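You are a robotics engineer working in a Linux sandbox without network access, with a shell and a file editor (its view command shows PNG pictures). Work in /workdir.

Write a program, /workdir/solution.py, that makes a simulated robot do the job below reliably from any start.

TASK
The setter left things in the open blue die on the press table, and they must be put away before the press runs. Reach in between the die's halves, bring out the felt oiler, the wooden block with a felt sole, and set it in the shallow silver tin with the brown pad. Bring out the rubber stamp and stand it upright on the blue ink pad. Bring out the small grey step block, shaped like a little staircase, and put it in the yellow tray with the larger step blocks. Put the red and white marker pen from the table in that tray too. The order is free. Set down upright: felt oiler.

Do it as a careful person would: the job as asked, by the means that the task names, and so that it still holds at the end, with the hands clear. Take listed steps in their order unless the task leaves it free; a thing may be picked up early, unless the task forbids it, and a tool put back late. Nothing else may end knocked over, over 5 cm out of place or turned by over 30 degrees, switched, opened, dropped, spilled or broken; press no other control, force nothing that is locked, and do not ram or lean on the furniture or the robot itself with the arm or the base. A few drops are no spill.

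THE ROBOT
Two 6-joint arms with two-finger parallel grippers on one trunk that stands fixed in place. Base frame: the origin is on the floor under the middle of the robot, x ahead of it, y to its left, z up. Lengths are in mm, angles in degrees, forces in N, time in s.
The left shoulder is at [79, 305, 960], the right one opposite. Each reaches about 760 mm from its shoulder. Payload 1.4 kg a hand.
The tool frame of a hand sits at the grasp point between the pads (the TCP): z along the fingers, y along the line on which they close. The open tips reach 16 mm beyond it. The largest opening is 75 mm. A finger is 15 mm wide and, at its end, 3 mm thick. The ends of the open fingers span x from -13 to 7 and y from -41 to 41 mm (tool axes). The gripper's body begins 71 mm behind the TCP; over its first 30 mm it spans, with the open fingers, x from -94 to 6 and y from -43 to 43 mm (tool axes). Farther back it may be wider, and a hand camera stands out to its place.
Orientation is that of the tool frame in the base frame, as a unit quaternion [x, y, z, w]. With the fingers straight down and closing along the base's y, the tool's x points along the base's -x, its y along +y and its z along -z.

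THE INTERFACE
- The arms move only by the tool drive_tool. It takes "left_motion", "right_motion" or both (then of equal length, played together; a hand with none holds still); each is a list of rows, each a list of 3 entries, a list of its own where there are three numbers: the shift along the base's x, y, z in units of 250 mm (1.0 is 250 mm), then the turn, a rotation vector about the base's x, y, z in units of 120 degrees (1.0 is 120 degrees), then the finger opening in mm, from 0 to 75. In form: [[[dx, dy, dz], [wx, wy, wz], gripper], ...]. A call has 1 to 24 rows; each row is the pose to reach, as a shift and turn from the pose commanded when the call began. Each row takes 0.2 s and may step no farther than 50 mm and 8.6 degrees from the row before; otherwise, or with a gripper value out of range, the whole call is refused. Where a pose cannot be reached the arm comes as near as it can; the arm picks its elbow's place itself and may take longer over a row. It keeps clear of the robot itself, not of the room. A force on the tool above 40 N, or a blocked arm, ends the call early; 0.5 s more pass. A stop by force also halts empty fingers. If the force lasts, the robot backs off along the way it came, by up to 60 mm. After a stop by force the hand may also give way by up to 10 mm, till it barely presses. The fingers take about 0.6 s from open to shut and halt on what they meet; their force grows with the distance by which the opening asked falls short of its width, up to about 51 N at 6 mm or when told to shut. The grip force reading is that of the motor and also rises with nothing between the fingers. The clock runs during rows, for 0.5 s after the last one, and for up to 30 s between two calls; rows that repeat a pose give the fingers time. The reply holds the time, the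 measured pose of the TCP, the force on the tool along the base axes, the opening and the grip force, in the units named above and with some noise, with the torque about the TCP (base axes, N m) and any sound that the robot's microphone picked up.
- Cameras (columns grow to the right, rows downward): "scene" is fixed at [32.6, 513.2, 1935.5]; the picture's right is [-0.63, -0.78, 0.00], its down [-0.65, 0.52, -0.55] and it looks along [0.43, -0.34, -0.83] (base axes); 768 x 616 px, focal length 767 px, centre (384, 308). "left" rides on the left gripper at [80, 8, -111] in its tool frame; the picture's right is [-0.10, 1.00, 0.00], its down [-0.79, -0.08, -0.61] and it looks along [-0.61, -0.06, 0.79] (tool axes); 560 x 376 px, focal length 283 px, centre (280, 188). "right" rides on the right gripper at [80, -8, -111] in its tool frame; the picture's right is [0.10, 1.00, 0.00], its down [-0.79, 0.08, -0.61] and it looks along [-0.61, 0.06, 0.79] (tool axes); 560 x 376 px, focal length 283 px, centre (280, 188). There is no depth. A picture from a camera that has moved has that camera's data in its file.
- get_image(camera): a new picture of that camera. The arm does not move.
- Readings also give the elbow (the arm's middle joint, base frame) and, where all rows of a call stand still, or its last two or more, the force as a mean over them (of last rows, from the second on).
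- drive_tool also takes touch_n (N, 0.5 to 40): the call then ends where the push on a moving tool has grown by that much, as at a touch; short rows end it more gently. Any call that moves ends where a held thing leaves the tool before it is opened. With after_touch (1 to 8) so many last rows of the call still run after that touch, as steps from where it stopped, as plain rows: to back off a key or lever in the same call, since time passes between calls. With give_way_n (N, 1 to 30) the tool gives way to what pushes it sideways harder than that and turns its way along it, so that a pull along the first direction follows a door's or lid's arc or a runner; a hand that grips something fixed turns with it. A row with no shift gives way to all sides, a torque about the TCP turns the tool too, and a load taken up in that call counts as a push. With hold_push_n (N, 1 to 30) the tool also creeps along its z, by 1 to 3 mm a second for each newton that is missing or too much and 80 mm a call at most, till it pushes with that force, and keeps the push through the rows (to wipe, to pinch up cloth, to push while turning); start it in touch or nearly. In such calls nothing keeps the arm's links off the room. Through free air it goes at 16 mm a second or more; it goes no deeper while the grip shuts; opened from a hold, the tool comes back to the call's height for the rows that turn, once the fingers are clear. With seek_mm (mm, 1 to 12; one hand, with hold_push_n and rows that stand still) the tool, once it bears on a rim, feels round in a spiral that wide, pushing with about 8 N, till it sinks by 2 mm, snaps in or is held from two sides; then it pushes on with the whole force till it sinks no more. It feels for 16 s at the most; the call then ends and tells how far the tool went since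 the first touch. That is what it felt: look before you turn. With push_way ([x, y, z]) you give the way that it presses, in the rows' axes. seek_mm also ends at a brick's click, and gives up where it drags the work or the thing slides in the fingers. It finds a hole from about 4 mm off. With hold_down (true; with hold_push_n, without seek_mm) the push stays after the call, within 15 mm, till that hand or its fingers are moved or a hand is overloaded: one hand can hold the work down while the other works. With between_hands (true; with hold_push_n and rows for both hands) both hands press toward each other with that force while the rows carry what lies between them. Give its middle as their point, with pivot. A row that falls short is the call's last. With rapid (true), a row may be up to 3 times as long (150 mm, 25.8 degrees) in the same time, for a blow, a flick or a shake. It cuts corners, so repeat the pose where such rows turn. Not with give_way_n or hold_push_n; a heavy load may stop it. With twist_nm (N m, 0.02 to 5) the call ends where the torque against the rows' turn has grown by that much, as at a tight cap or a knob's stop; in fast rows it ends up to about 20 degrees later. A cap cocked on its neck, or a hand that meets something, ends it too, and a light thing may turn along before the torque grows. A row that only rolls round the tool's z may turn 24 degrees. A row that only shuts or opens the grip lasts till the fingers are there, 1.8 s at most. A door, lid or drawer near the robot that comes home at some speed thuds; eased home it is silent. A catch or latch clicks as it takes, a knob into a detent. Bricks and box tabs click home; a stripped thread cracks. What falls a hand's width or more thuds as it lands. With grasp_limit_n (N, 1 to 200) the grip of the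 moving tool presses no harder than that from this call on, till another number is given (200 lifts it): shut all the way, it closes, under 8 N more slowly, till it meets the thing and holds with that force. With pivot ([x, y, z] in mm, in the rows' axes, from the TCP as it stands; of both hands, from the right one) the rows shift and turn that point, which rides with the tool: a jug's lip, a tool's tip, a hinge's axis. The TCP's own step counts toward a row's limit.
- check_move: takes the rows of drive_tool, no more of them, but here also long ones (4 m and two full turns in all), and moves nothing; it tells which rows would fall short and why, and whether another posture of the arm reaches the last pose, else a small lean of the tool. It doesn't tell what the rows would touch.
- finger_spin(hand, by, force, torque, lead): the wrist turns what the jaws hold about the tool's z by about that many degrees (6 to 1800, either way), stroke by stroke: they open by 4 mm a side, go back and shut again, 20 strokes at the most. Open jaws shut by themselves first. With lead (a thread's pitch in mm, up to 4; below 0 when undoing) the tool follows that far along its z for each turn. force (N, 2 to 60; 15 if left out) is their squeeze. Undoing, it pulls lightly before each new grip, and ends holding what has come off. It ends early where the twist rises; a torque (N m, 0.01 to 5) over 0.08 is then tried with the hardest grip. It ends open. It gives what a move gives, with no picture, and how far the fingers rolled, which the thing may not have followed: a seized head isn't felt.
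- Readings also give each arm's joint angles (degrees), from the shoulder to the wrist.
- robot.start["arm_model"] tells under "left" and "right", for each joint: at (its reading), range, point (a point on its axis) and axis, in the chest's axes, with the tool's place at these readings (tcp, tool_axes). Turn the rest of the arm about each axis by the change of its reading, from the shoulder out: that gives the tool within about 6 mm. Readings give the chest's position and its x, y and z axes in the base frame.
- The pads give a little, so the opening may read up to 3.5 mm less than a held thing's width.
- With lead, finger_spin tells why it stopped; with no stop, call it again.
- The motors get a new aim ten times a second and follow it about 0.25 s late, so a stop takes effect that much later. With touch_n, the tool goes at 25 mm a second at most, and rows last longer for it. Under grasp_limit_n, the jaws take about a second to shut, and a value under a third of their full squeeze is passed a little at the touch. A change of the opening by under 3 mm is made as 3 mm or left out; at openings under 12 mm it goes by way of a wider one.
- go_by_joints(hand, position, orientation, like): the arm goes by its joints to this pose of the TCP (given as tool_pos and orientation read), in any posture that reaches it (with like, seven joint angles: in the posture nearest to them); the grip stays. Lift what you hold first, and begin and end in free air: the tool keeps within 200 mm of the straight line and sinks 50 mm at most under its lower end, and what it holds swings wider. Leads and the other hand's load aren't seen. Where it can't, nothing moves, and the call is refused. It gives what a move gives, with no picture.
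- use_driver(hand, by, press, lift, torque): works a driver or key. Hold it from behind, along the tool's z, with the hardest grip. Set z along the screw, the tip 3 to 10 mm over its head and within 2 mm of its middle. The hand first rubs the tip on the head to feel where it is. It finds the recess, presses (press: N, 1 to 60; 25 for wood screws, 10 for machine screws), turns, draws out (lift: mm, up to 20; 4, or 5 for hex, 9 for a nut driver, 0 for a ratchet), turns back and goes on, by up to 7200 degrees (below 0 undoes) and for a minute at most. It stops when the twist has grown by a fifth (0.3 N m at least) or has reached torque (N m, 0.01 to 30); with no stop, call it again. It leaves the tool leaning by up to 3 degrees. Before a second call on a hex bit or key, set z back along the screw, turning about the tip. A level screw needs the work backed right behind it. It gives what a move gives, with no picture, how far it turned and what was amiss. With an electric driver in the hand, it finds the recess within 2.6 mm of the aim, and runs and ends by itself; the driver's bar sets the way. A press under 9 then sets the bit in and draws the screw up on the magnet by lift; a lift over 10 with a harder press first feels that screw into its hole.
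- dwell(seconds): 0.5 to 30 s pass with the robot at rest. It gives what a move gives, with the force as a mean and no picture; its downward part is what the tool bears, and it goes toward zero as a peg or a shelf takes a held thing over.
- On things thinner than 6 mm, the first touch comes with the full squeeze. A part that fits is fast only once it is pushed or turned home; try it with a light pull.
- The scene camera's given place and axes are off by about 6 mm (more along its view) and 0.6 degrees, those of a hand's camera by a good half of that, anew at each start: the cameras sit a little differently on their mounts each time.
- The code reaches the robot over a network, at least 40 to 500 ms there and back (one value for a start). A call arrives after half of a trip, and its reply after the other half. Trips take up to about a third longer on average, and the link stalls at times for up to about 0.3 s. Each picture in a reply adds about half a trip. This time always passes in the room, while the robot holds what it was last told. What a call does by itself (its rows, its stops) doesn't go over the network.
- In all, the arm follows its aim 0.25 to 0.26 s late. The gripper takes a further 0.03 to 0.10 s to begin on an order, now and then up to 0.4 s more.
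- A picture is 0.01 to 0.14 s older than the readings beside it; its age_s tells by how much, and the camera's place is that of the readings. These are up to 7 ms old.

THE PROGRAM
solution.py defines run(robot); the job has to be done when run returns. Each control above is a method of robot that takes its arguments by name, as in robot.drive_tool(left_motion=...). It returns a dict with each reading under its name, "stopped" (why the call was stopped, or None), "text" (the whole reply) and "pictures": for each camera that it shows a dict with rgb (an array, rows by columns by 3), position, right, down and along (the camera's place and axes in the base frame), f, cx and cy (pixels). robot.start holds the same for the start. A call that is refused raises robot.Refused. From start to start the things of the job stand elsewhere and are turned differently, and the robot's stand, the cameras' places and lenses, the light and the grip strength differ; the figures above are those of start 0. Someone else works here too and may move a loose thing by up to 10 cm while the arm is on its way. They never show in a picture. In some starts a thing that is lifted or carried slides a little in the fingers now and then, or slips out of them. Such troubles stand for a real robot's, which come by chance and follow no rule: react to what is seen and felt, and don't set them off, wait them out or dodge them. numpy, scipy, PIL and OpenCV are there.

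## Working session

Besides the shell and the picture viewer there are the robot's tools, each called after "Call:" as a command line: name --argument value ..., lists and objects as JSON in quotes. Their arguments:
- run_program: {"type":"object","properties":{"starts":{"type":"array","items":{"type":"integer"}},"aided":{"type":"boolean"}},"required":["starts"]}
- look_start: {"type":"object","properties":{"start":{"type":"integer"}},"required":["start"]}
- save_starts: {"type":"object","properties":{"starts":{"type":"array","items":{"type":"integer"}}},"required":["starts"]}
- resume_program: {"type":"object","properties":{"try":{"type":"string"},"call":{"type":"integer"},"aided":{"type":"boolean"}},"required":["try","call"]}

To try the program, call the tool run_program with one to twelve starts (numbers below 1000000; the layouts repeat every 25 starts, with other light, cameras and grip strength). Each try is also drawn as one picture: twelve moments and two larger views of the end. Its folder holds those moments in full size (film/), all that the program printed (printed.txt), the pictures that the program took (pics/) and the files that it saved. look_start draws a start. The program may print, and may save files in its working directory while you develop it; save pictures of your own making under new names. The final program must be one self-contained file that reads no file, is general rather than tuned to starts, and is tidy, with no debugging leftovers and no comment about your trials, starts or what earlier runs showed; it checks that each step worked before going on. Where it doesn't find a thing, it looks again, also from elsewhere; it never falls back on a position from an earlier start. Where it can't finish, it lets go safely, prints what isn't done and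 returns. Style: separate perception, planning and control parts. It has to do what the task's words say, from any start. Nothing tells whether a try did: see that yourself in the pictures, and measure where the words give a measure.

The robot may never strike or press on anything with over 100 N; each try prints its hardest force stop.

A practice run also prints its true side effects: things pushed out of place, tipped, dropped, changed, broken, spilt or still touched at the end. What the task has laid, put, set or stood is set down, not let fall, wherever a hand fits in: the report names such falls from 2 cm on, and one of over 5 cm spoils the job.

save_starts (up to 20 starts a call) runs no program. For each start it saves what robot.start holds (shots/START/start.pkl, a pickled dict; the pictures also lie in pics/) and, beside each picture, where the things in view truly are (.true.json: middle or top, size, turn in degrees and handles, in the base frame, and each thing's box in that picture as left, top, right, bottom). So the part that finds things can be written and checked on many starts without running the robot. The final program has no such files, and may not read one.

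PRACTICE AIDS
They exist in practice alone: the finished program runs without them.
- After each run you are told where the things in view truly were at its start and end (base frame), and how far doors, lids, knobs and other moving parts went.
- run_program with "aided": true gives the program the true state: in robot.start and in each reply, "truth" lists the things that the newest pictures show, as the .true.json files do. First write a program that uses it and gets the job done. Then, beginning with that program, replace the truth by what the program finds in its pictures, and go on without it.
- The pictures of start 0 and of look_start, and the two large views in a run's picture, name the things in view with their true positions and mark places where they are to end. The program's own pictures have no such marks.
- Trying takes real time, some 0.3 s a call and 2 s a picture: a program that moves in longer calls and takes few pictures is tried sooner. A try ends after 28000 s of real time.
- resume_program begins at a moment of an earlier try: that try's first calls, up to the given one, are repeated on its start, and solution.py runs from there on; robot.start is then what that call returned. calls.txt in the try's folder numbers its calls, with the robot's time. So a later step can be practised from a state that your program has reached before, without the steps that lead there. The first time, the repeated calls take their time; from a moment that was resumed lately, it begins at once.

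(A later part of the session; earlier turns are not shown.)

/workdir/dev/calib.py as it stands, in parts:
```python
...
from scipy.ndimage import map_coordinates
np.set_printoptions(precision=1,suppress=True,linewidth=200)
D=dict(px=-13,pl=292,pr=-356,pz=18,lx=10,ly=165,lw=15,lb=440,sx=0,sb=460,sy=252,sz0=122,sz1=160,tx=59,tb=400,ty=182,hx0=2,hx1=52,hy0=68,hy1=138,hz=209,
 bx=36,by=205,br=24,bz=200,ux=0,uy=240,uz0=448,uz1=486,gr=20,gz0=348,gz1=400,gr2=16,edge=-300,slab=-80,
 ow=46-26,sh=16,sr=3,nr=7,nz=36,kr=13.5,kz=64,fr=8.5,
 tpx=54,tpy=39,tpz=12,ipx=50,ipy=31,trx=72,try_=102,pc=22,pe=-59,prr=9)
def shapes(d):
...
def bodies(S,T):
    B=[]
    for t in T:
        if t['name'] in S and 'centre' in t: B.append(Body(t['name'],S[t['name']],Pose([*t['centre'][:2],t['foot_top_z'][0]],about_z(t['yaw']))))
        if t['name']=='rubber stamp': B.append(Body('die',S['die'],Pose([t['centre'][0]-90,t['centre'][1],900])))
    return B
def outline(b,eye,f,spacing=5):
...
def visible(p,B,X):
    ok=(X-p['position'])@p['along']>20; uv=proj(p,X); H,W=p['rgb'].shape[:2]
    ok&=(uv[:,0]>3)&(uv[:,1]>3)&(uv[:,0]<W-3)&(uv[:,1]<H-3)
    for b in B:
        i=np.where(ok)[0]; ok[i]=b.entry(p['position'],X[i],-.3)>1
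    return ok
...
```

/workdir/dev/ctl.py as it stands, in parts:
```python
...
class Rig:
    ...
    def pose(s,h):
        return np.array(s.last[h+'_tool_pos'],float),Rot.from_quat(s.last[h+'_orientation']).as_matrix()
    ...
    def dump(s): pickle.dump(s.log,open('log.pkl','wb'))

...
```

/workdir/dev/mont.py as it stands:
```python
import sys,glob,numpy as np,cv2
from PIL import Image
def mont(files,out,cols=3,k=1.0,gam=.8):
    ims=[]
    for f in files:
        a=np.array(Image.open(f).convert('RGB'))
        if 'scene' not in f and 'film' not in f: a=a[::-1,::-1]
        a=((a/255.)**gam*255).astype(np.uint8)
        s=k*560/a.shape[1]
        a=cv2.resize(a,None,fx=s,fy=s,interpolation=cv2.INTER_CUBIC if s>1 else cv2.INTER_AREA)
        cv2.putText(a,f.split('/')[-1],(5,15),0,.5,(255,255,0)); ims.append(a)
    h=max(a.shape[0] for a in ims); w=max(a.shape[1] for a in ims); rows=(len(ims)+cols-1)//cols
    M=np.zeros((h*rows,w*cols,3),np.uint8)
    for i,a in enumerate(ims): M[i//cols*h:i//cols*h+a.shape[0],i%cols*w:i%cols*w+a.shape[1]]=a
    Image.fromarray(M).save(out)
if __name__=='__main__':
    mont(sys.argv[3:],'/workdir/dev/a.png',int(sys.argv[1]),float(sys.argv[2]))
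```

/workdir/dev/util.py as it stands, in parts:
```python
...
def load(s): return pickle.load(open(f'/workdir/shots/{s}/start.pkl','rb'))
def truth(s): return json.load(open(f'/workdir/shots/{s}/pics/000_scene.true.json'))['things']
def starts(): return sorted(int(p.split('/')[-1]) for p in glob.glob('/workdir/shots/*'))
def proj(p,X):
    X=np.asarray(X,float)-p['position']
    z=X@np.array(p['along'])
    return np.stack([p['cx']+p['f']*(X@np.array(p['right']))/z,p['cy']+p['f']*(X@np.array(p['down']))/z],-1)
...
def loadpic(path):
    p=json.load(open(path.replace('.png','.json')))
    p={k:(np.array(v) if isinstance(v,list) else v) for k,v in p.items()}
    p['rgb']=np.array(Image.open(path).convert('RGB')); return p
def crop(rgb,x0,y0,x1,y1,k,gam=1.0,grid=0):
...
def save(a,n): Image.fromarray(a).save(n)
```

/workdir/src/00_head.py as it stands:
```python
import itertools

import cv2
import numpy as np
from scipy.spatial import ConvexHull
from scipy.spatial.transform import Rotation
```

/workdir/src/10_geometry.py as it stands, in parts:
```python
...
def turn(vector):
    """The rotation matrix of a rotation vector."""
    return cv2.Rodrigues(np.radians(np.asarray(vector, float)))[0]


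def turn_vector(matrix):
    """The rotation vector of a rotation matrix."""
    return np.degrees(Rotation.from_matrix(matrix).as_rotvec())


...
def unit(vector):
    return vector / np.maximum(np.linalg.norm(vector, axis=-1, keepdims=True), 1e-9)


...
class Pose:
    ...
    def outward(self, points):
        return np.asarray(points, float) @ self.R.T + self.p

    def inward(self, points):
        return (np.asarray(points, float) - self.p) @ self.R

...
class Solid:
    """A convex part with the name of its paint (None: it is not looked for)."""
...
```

View /workdir/dev/a.png

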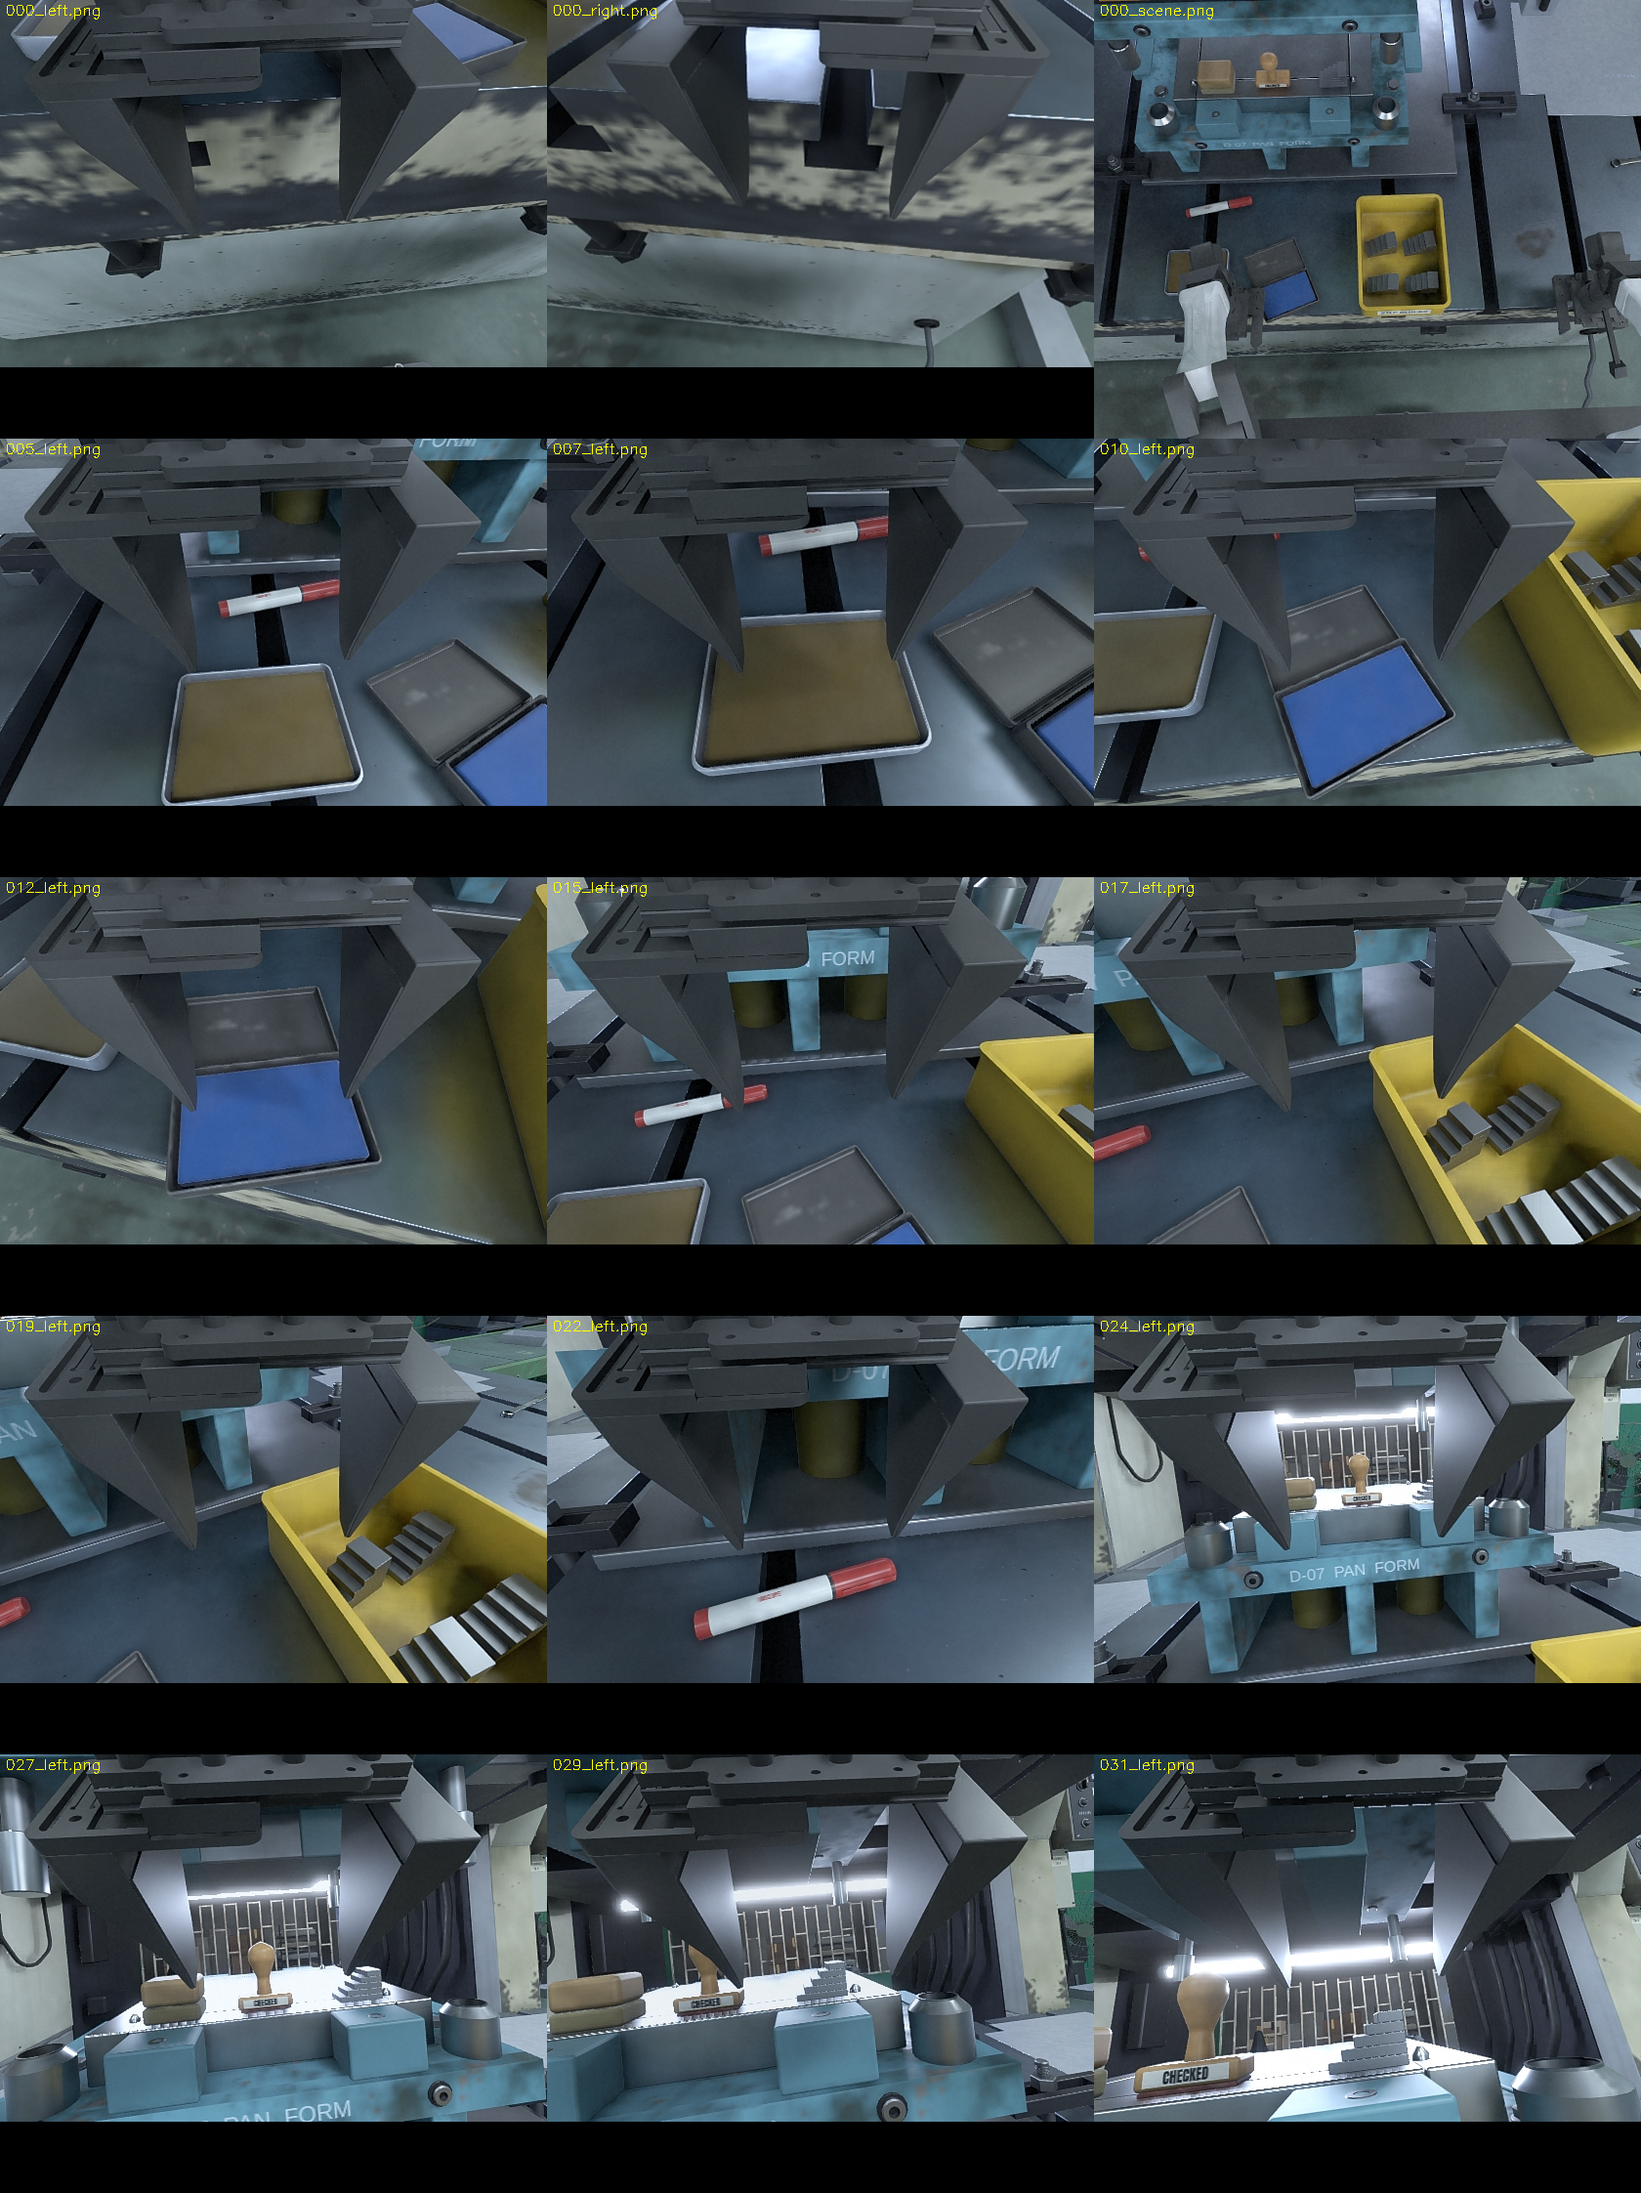

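```bash
cd /workdir/dev; python - <<'E'
from util import *
import json
d=load(0); print(json.dumps(d['arm_model']['left'])); print(json.dumps(d['arm_model']['right']))
for t in truth(25): print(t)
L=pickle.load(open('../runs/008_start25/log.pkl','rb'))
print([ (i,t,list(r.get('pictures',{}).keys())) for i,(t,r) in enumerate(L) if r.get('pictures')])
print(L[4][1].keys()); print(L[3][1]['text'])
E
python mont.py 3 1.0 $(ls ../runs/008_start25/pics/*.png | sed -n '16,21p')
```

```text
{"at": [-15.55, 7.24, 0.0, 119.04, 53.11, 90.48, -16.05], "range": [[-148.0, 173.0], [-88.0, 118.0], [0.0, 0.0], [2.0, 175.0], [-88.0, 88.0], [2.0, 178.0], [-118.0, 118.0]], "point": [[60.0, 300.0, -40.9], [79.3, 305.3, 0.0], [79.3, 305.3, 0.0], [111.3, 314.3, 261.9], [335.8, 376.7, 165.3], [374.6, 387.5, 91.7], [336.9, 377.3, 56.0]], "axis": [[0.0, 0.0, -1.0], [-0.2681, 0.9634, 0.0], [0.0, 0.0, 0.0], [-0.2681, 0.9634, 0.0], [-0.2681, 0.9634, 0.0], [0.9633, 0.2681, 0.0108], [-0.0082, -0.0109, 0.9999]], "slides": [false, false, false, false, false, false, false], "tcp": [293.9, 379.2, -75.3], "tool_axes": [[-0.9999, 0.0087, -0.0081], [0.0086, 0.9999, 0.011], [0.0082, 0.0109, -0.9999]]}
{"at": [0.29, 8.03, 0.0, 118.3, 53.68, 89.5, -0.23], "range": [[-148.0, 173.0], [-88.0, 118.0], [0.0, 0.0], [2.0, 175.0], [-88.0, 88.0], [2.0, 178.0], [-118.0, 118.0]], "point": [[60.0, -300.0, -40.9], [80.0, -299.9, 0.0], [80.0, -299.9, 0.0], [116.9, -299.7, 261.4], [349.8, -298.5, 164.6], [389.3, -298.3, 90.6], [349.8, -298.2, 55.3]], "axis": [[0.0, 0.0, 1.0], [-0.005, 1.0, 0.0], [0.0, 0.0, 0.0], [-0.005, 1.0, 0.0], [-0.005, 1.0, 0.0], [-1.0, -0.005, 0.0002], [-0.0002, 0.0088, -1.0]], "slides": [false, false, false, false, false, false, false], "tcp": [305.8, -297.5, -75.7], "tool_axes": [[-1.0, -0.0091, 0.0002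], [-0.0091, 0.9999, 0.0088], [-0.0002, 0.0088, -1.0]]}
{'name': 'felt oiler', 'centre': [737.0, 380.0, 1133.0], 'size': [60.0, 45.0, 46.0], 'yaw': -90.0, 'tilt': 0, 'foot_top_z': [1110.0, 1156.0], 'box': [144, 84, 199, 132]}
{'name': 'rubber stamp', 'centre': [740.0, 280.0, 1149.0], 'size': [62.0, 32.0, 78.0], 'yaw': -90.0, 'tilt': 0, 'foot_top_z': [1110.0, 1188.0], 'handles': [[740.0, 280.0, 1171.0]], 'box': [227, 73, 275, 123]}
{'name': 'ink pad', 'top': [387.0, 274.0, 914.0], 'size': [96.0, 58.0], 'yaw': -69.0}
{'name': 'small step block', 'centre': [740.0, 170.0, 1127.0], 'size': [51.0, 32.0, 34.0], 'yaw': -90.0, 'tilt': 0, 'foot_top_z': [1110.0, 1144.0], 'box': [316, 86, 355, 123]}
{'name': 'parts tray', 'centre': [450.0, 50.0, 937.0], 'size': [160.0, 220.0, 75.0], 'yaw': -90.0, 'tilt': 0, 'foot_top_z': [900.0, 975.0], 'box': [368, 272, 501, 445]}
{'name': 'marker pen', 'centre': [578.0, 415.0, 909.0], 'size': [135.0, 20.0, 18.0], 'yaw': -79.0, 'tilt': 0, 'foot_top_z': [900.0, 918.0], 'box': [128, 275, 223, 306]}
{'name': 'ink pad', 'centre': [421.0, 287.0, 908.0], 'size': [110.0, 144.0, 16.0], 'yaw': -69.0, 'tilt': 0, 'foot_top_z': [900.0, 916.0], 'box': [209, 333, 317, 454]}
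{'name': 'oil pad tin', 'centre': [440.0, 450.0, 908.0], 'size': [120.0, 90.0, 16.0], 'yaw': -90.0, 'tilt': 0, 'foot_top_z': [900.0, 916.0], 'box': [99, 349, 191, 415]}
{'name': 'large step block', 'centre': [400.0, 87.0, 924.0], 'size': [60.0, 32.0, 40.0], 'yaw': -95.0, 'tilt': 0, 'foot_top_z': [904.0, 944.0], 'box': [383, 383, 428, 414]}
{'name': 'large step block', 'centre': [400.0, 12.0, 924.0], 'size': [60.0, 32.0, 40.0], 'yaw': -91.0, 'tilt': 0, 'foot_top_z': [904.0, 944.0], 'box': [437, 381, 484, 412]}
{'name': 'large step block', 'centre': [480.0, 87.0, 924.0], 'size': [60.0, 32.0, 40.0], 'yaw': -81.0, 'tilt': 0, 'foot_top_z': [904.0, 944.0], 'box': [380, 325, 427, 362]}
{'name': 'large step block', 'centre': [480.0, 12.0, 924.0], 'size': [60.0, 32.0, 40.0], 'yaw': -83.0, 'tilt': 0, 'foot_top_z': [904.0, 944.0], 'box': [432, 323, 480, 360]}
{'name': 'spanner', 'centre': [670.0, -530.0, 904.0], 'size': [239.0, 30.0, 9.0], 'yaw': -82.0, 'tilt': 0, 'foot_top_z': [898.0, 909.0], 'handles': [[669.0, -531.0, 904.0]], 'box': [725, 220, 768, 236]}
{'name': 'clamp nut', 'centre': [662.0, 622.0, 946.0], 'size': [28.0, 25.0, 16.0], 'yaw': -90.0, 'tilt': 0, 'foot_top_z': [938.0, 954.0], 'box': [20, 221, 43, 243]}
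[(3, 'tin', ['left']), (5, 'tin', ['left']), (7, 'pad', ['left']), (9, 'pad', ['left']), (11, 'via', ['left']), (13, 'tray', ['left']), (15, 'tray', ['left']), (17, 'pen', ['left']), (19, 'die', ['left']), (21, 'die', ['left']), (23, 'die', ['left']), (25, 'die', ['left']), (27, 'die', ['left']), (29, 'die', ['left']), (31, 'die', ['left']), (33, 'hand', ['left']), (36, 'hand', ['right']), (37, 'hand', ['scene']), (39, 'hand', ['right']), (40, 'hand', ['scene']), (42, 'hand', ['right']), (43, 'hand', ['scene'])]
dict_keys(['stopped', 'text', 'time_s', 'left_tool_pos', 'left_orientation', 'left_contact_force', 'left_mean force', 'left_torque', 'left_finger_gap', 'left_gripper_force', 'left_joint angles', 'left_elbow', 'right_tool_pos', 'right_orientation', 'right_contact_force', 'right_mean force', 'right_torque', 'right_finger_gap', 'right_gripper_force', 'right_joint angles', 'right_elbow', "left joints allow a turn about the tool's z of", 'chest position', 'chest axes', 'truth', 'pictures'])
taken
```

View /workdir/dev/a.png

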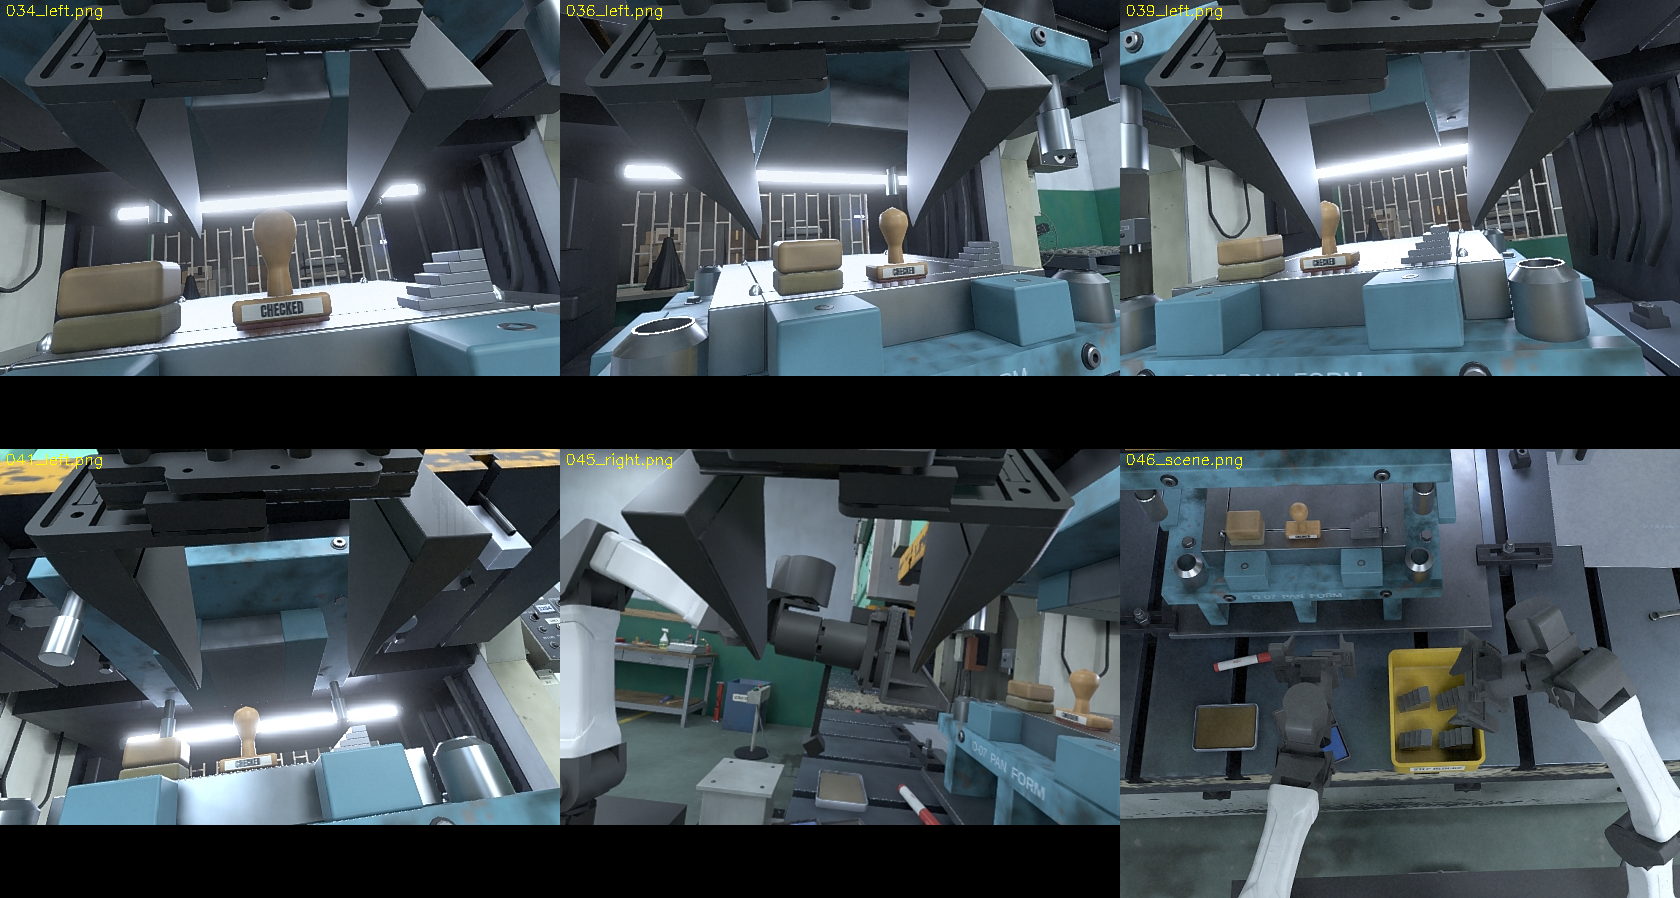

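```bash
cd /workdir/dev; cat > bundle.py <<'E'
from calib import *
import calib
_init=Solid.__init__
def init(s,points,paint=None,creases=False):
    _init(s,points,paint,creases); s.raw=np.asarray(points,float)
Solid.__init__=init
def samples(B,p,spacing=4):
    out=[]
    for bi,b in enumerate(B):
        e=b.pose.inward(p['position'])
        for si,s in enumerate(b.solids):
            if not s.paint: continue
            fac=np.einsum('eij,ej->ei',s.edge_sides,e-s.edge_ends[:,0])>0
            use=fac[:,0]!=fac[:,1]
            if s.creases: use|=fac.all(1)
            for a,c in s.edge_ends[use]:
                i=np.argmin(((s.raw-a)**2).sum(1)); j=np.argmin(((s.raw-c)**2).sum(1))
                dist=max(100,np.linalg.norm((a+c)/2-e))
                n=max(1,int(np.linalg.norm(c-a)*p['f']/dist/spacing/(2 if b.name=='die' else 1)))
                for t in (np.arange(n)+.5)/n: out.append((bi,si,i,j,t))
    return np.array(out)
def world(S,B,sm):
    X=np.zeros((len(sm),3));T=X.copy(); key=(sm[:,0]*100+sm[:,1]).astype(int)
    for k in np.unique(key):
        m=key==k; b=B[k//100]; r=b.pose.outward(S[b.name][k%100].raw)
        a=r[sm[m,2].astype(int)];c=r[sm[m,3].astype(int)]; X[m]=a+sm[m,4:5]*(c-a); T[m]=unit(c-a)
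    return X,T
def moved(p,d):
    R=turn(d[3:]); q=dict(p); q['position']=np.array(p['position'])+d[:3]
    for k in('right','down','along'): q[k]=R@np.array(p[k])
    return q
HAND={'left':np.array([(0,0),(560,0),(560,376),(0,376)])}
def handmask(name):
    m=np.zeros((376,560),np.uint8)
    if name=='left':
        P=[[(20,0),(440,0),(495,80),(480,100),(400,190),(360,232),(345,232),(345,60),(272,60),(272,95),(190,100),(203,245),(190,245),(120,160),(60,100),(20,90)]]
        cv2.fillPoly(m,[np.array(x) for x in P],1); m=cv2.dilate(m,np.ones((9,9)))[::-1,::-1]
    return m
def measure(p,X,T,reach):
    uv=proj(p,X); t=unit(proj(p,X+T)-uv); n=np.c_[-t[:,1],t[:,0]]
    k=np.arange(-reach-1,reach+1.01,.5)
    G=(uv[:,None,None]+k[None,:,None,None]*n[:,None,None]+np.array([-2,0,2])[None,None,:,None]*t[:,None,None]-.5).astype(np.float32)
    v=cv2.remap(p['g'],G[...,0].reshape(len(X),-1),G[...,1].reshape(len(X),-1),cv2.INTER_LINEAR,borderMode=cv2.BORDER_REPLICATE).reshape(len(X),len(k),3,3).mean(2)
    g=np.linalg.norm(v[:,2:]-v[:,:-2],axis=2); k=k[1:-1]
    pk=(g[:,1:-1]>=g[:,2:])&(g[:,1:-1]>=g[:,:-2])
    sc=pk*g[:,1:-1]/(g[:,1:-1]+.15)*np.exp(-.5*(k[1:-1]/(reach*.7))**2)
    j=sc.argmax(1)+1; r=np.arange(len(X)); a,b,c=g[r,j-1],g[r,j],g[r,j+1]
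    off=k[j]+.25*(a-c)/np.minimum(a-2*b+c,-1e-6)
    return uv+np.clip(off,-reach,reach)[:,None]*n,n,b/(b+.1)*(sc.max(1)>.1)
def prep(p,T,S,name):
    p=dict(p); a=np.log(p['rgb'].astype(np.float32)+12); a=cv2.GaussianBlur(a,(0,0),.7)
    m=a.mean(2,keepdims=True); p['g']=np.ascontiguousarray(m*.6+(a-m)*2.5); p['T']=T; p['name']=name
    for k in('position','right','down','along'): p[k]=np.array(p[k],float)
    return p
def obs(p,S,reach):
    B=bodies(S,p['T'])
    for b in B:
        if b.name=='die': b.pose=b.pose
    sm=samples(B,p); X,T=world(S,B,sm); ok=visible(p,B,X)
    if p['name']!='scene':
        i=np.where(ok)[0]; uv=proj(p,X[i]).astype(int); ok[i]=handmask(p['name'])[uv[:,1],uv[:,0]]==0
    sm,X,T=sm[ok],X[ok],T[ok]
    return B,sm,X,T
def camJ(p,X,n):
    u=proj(p,X); return np.stack([((proj(moved(p,np.eye(6)[i]*.01),X)-u)*n).sum(1)/.01 for i in range(6)],1)
def register(p,S,reaches):
    B,sm,X,T=obs(p,S,0)
    for reach in reaches:
        m,n,w=measure(p,X,T,reach)
        for it in range(3):
            r=((m-proj(p,X))*n).sum(1); J=camJ(p,X,n); W=w/(1+(r/(reach*.3))**2)
            d=np.linalg.solve(J.T@(J*W[:,None])+np.diag([.3]*3+[10]*3),J.T@(W*r)); p=moved(p,d)
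    return p,np.mean((np.abs(r)<.8)*w)
def coarse(p,S):
    B,sm,X,T=obs(p,S,0); best=(0,0)
    for d in itertools.product((-3,-1.5,0,1.5,3),repeat=3):
        q=moved(p,np.r_[0,0,-3,d]); m,n,w=measure(q,X[::3],T[::3],5); sc=(w*np.exp(-((m-proj(q,X[::3]))**2).sum(1)/12)).mean()
        if sc>best[0]: best=(sc,q)
    return best[1]
if __name__=='__main__':
    S=shapes(D); P=[]
    for s in starts():
        p,q=register(prep(load(s)['pictures']['scene'],truth(s),S,'scene'),S,[12,12,8,6,4,3,2]); P.append(p); print(s,round(q,2),end='; ')
    for f in sorted(glob.glob('../runs/008_start25/pics/0[0-4]?_left.png'))[1:]:
        p0=prep(loadpic(f),truth(25),S,'left'); p,q=register(coarse(p0,S),S,[12,8,8,6,4,3,2]); P.append(p)
        print(f[-12:],round(q,2),p['position']-p0['position'],turn_vector(np.c_[p['right'],p['down'],p['along']]@np.c_[p0['right'],p0['down'],p0['along']].T))
    pickle.dump(P,open('P.pkl','wb'))
E
time python bundle.py
```

```text
0 0.41; 1 0.42; 2 0.38; 3 0.37; 4 0.38; 5 0.43; 7 0.41; 8 0.32; 9 0.42; 10 0.29; 11 0.3; 12 0.4; 13 0.26; 14 0.27; 15 0.38; 16 0.38; 17 0.34; 18 0.42; 19 0.34; 20 0.36; 21 0.35; 22 0.28; 23 0.4; 24 0.37; 25 0.41; 26 0.34; 27 0.37; 28 0.35; 29 0.37; 30 0.39; 32 0.34; 33 0.35; 34 0.43; 35 0.38; 36 0.28; 37 0.23; 38 0.41; 39 0.4; 005_left.png 0.49 [11.6  0.1  0.3] [-2.8  2.7 -1.7]
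007_left.png 0.5 [11.8  0.8  0.1] [-3.   2.5 -0.9]
010_left.png 0.37 [11.   4.8  0.2] [-1.9  2.3 -1. ]
012_left.png 0.45 [10.4  3.3  3.6] [-1.4  2.6 -1. ]
015_left.png 0.35 [3.3 7.1 3.3] [-1.8  2.8 -3. ]
017_left.png 0.4 [ 9.4  0.8 -0.3] [ 0.3  2.8 -1. ]
019_left.png 0.43 [9.  0.4 0.6] [ 0.7  2.8 -0.6]
022_left.png 0.18 [2.5 7.4 2.3] [ 2.8  4.3 -0.7]
024_left.png 0.34 [ 6.3 14.5 11.9] [-0.8  2.2 -3.1]
027_left.png 0.34 [ 7.7  0.5 -2. ] [ 0.2  3.2 -0.9]
029_left.png 0.46 [ 6.6  3.3 -4.5] [ 1.3  3.6 -1.1]
031_left.png 0.29 [-0.4 -1.6  2. ] [3.  3.1 2.2]
034_left.png 0.31 [-0.8 10.9  0.4] [-1.3  3.8 -4.1]
036_left.png 0.21 [ 4.3  3.6 -4.9] [ 1.4  1.1 -3.7]
039_left.png 0.33 [ 7.1  4.5 -9.2] [ 2.3  3.5 -0.6]
041_left.png 0.38 [ 7.3 -1.6 -1.9] [ 1.6  3.2 -0.7]
real	0m32.608s
user	0m31.308s
sys	0m2.036s
```

```bash
cd /workdir/dev; cat > b2.py <<'E'
from bundle import *
import os
P=pickle.load(open('P.pkl','rb'))
if os.path.exists('D.json'): D.update(json.load(open('D.json')))
for a in sys.argv[2:]: k,v=a.split('='); D[k]=float(v)
keys=[k for k in D if k not in('ipx','ipy')]; D['ipx']=48;D['ipy']=29
for reach in eval(sys.argv[1]):
    S=shapes(D); Ss=[shapes({**D,k:D[k]+.1}) for k in keys]
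    H=np.eye(len(keys))*.5; g=np.zeros(len(keys))
    for pi,p in enumerate(P):
        p,q=register(p,S,[max(3,reach),3]); P[pi]=p
        B,sm,X,T=obs(p,S,0); m,n,w=measure(p,X,T,reach*(1 if p['name']=='scene' else 1.5))
        u=proj(p,X); r=((m-u)*n).sum(1); W=w/(1+(r/(reach*.45))**2)
        Jc=camJ(p,X,n); Jd=np.stack([((proj(p,world(s,B,sm)[0])-u)*n).sum(1)/.1 for s in Ss],1)
        A=Jc.T@(Jc*W[:,None])+np.diag([.3]*3+[10]*3); C=Jd.T@(Jc*W[:,None])
        H+=Jd.T@(Jd*W[:,None])-C@np.linalg.solve(A,C.T); g+=Jd.T@(W*r)-C@np.linalg.solve(A,Jc.T@(W*r))
    d=np.linalg.solve(H,g)*1.3
    for k,x in zip(keys,d): D[k]=round(D[k]+x,2)
    print(reach,{k:round(x,1) for k,x in zip(keys,d) if abs(x)>.5})
print({k:float(v) for k,v in D.items()}); json.dump(D,open('D.json','w')); pickle.dump(P,open('P.pkl','wb'))
E
sed -i 's/^np.set_printoptions(precision=1,suppress=True,linewidth=200)/np.set_printoptions(precision=1,suppress=True,linewidth=200,legacy="1.25")/' calib.py
time python b2.py "[10,10,8,8,6,6,5,4,4,3,3]" | tail -4
cat > b3.py <<'E'
from bundle import *
P=pickle.load(open('P.pkl','rb')); D.update(json.load(open('D.json'))); S=shapes(D)
ims=[]
for i in eval(sys.argv[1]):
    p=P[i]; k=1100/p['rgb'].shape[1]; im=crop(p['rgb'],0,0,9999,9999,k,.8); B=bodies(S,p['T'])
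    for b in B:
        X,_=outline(b,p['position'],p['f'],3); X=X[visible(p,B,X)]
        for u in proj(p,X)*k: cv2.rectangle(im,(int(u[0]),int(u[1])),(int(u[0])+1,int(u[1])+1),(255,0,0),-1)
    ims.append((im if p['name']=='scene' else im[::-1,::-1])[:738])
save(np.vstack([np.hstack(ims[i:i+2]) for i in range(0,len(ims),2)]),'a.png')
E
python b3.py "[8,46,47,50]"
```

```text
4 {'bz': 0.7, 'fr': -0.7}
3 {'sb': 0.6, 'bz': 0.7, 'fr': -0.9}
3 {'sb': 0.6, 'fr': -0.7}
{'px': -8.35, 'pl': 298.42, 'pr': -358.74, 'pz': 20.21, 'lx': 5.09, 'ly': 157.5, 'lw': 18.09, 'lb': 449.19, 'sx': -0.67, 'sb': 460.17, 'sy': 250.21, 'sz0': 120.69, 'sz1': 159.08, 'tx': 54.98, 'tb': 403.47, 'ty': 183.03, 'hx0': 3.99, 'hx1': 58.47, 'hy0': 66.63, 'hy1': 139.73, 'hz': 208.55, 'bx': 34.93, 'by': 207.14, 'br': 25.96, 'bz': 198.16, 'ux': 1.18, 'uy': 239.86, 'uz0': 448.38, 'uz1': 486.46, 'gr': 16.25, 'gz0': 349.63, 'gz1': 400.15, 'gr2': 14.35, 'edge': -303.41, 'slab': -72.82, 'ow': 18.26, 'sh': 14.91, 'sr': 4.72, 'nr': 7.01, 'nz': 35.75, 'kr': 16.06, 'kz': 62.99, 'fr': 8.6, 'tpx': 56.62, 'tpy': 41.01, 'tpz': 8.39, 'ipx': 48.0, 'ipy': 29.0, 'trx': 80.97, 'try_': 111.35, 'pc': 19.88, 'pe': -60.01, 'prr': 10.06}
real	7m36.483s
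user	7m52.324s
sys	0m4.154s
```

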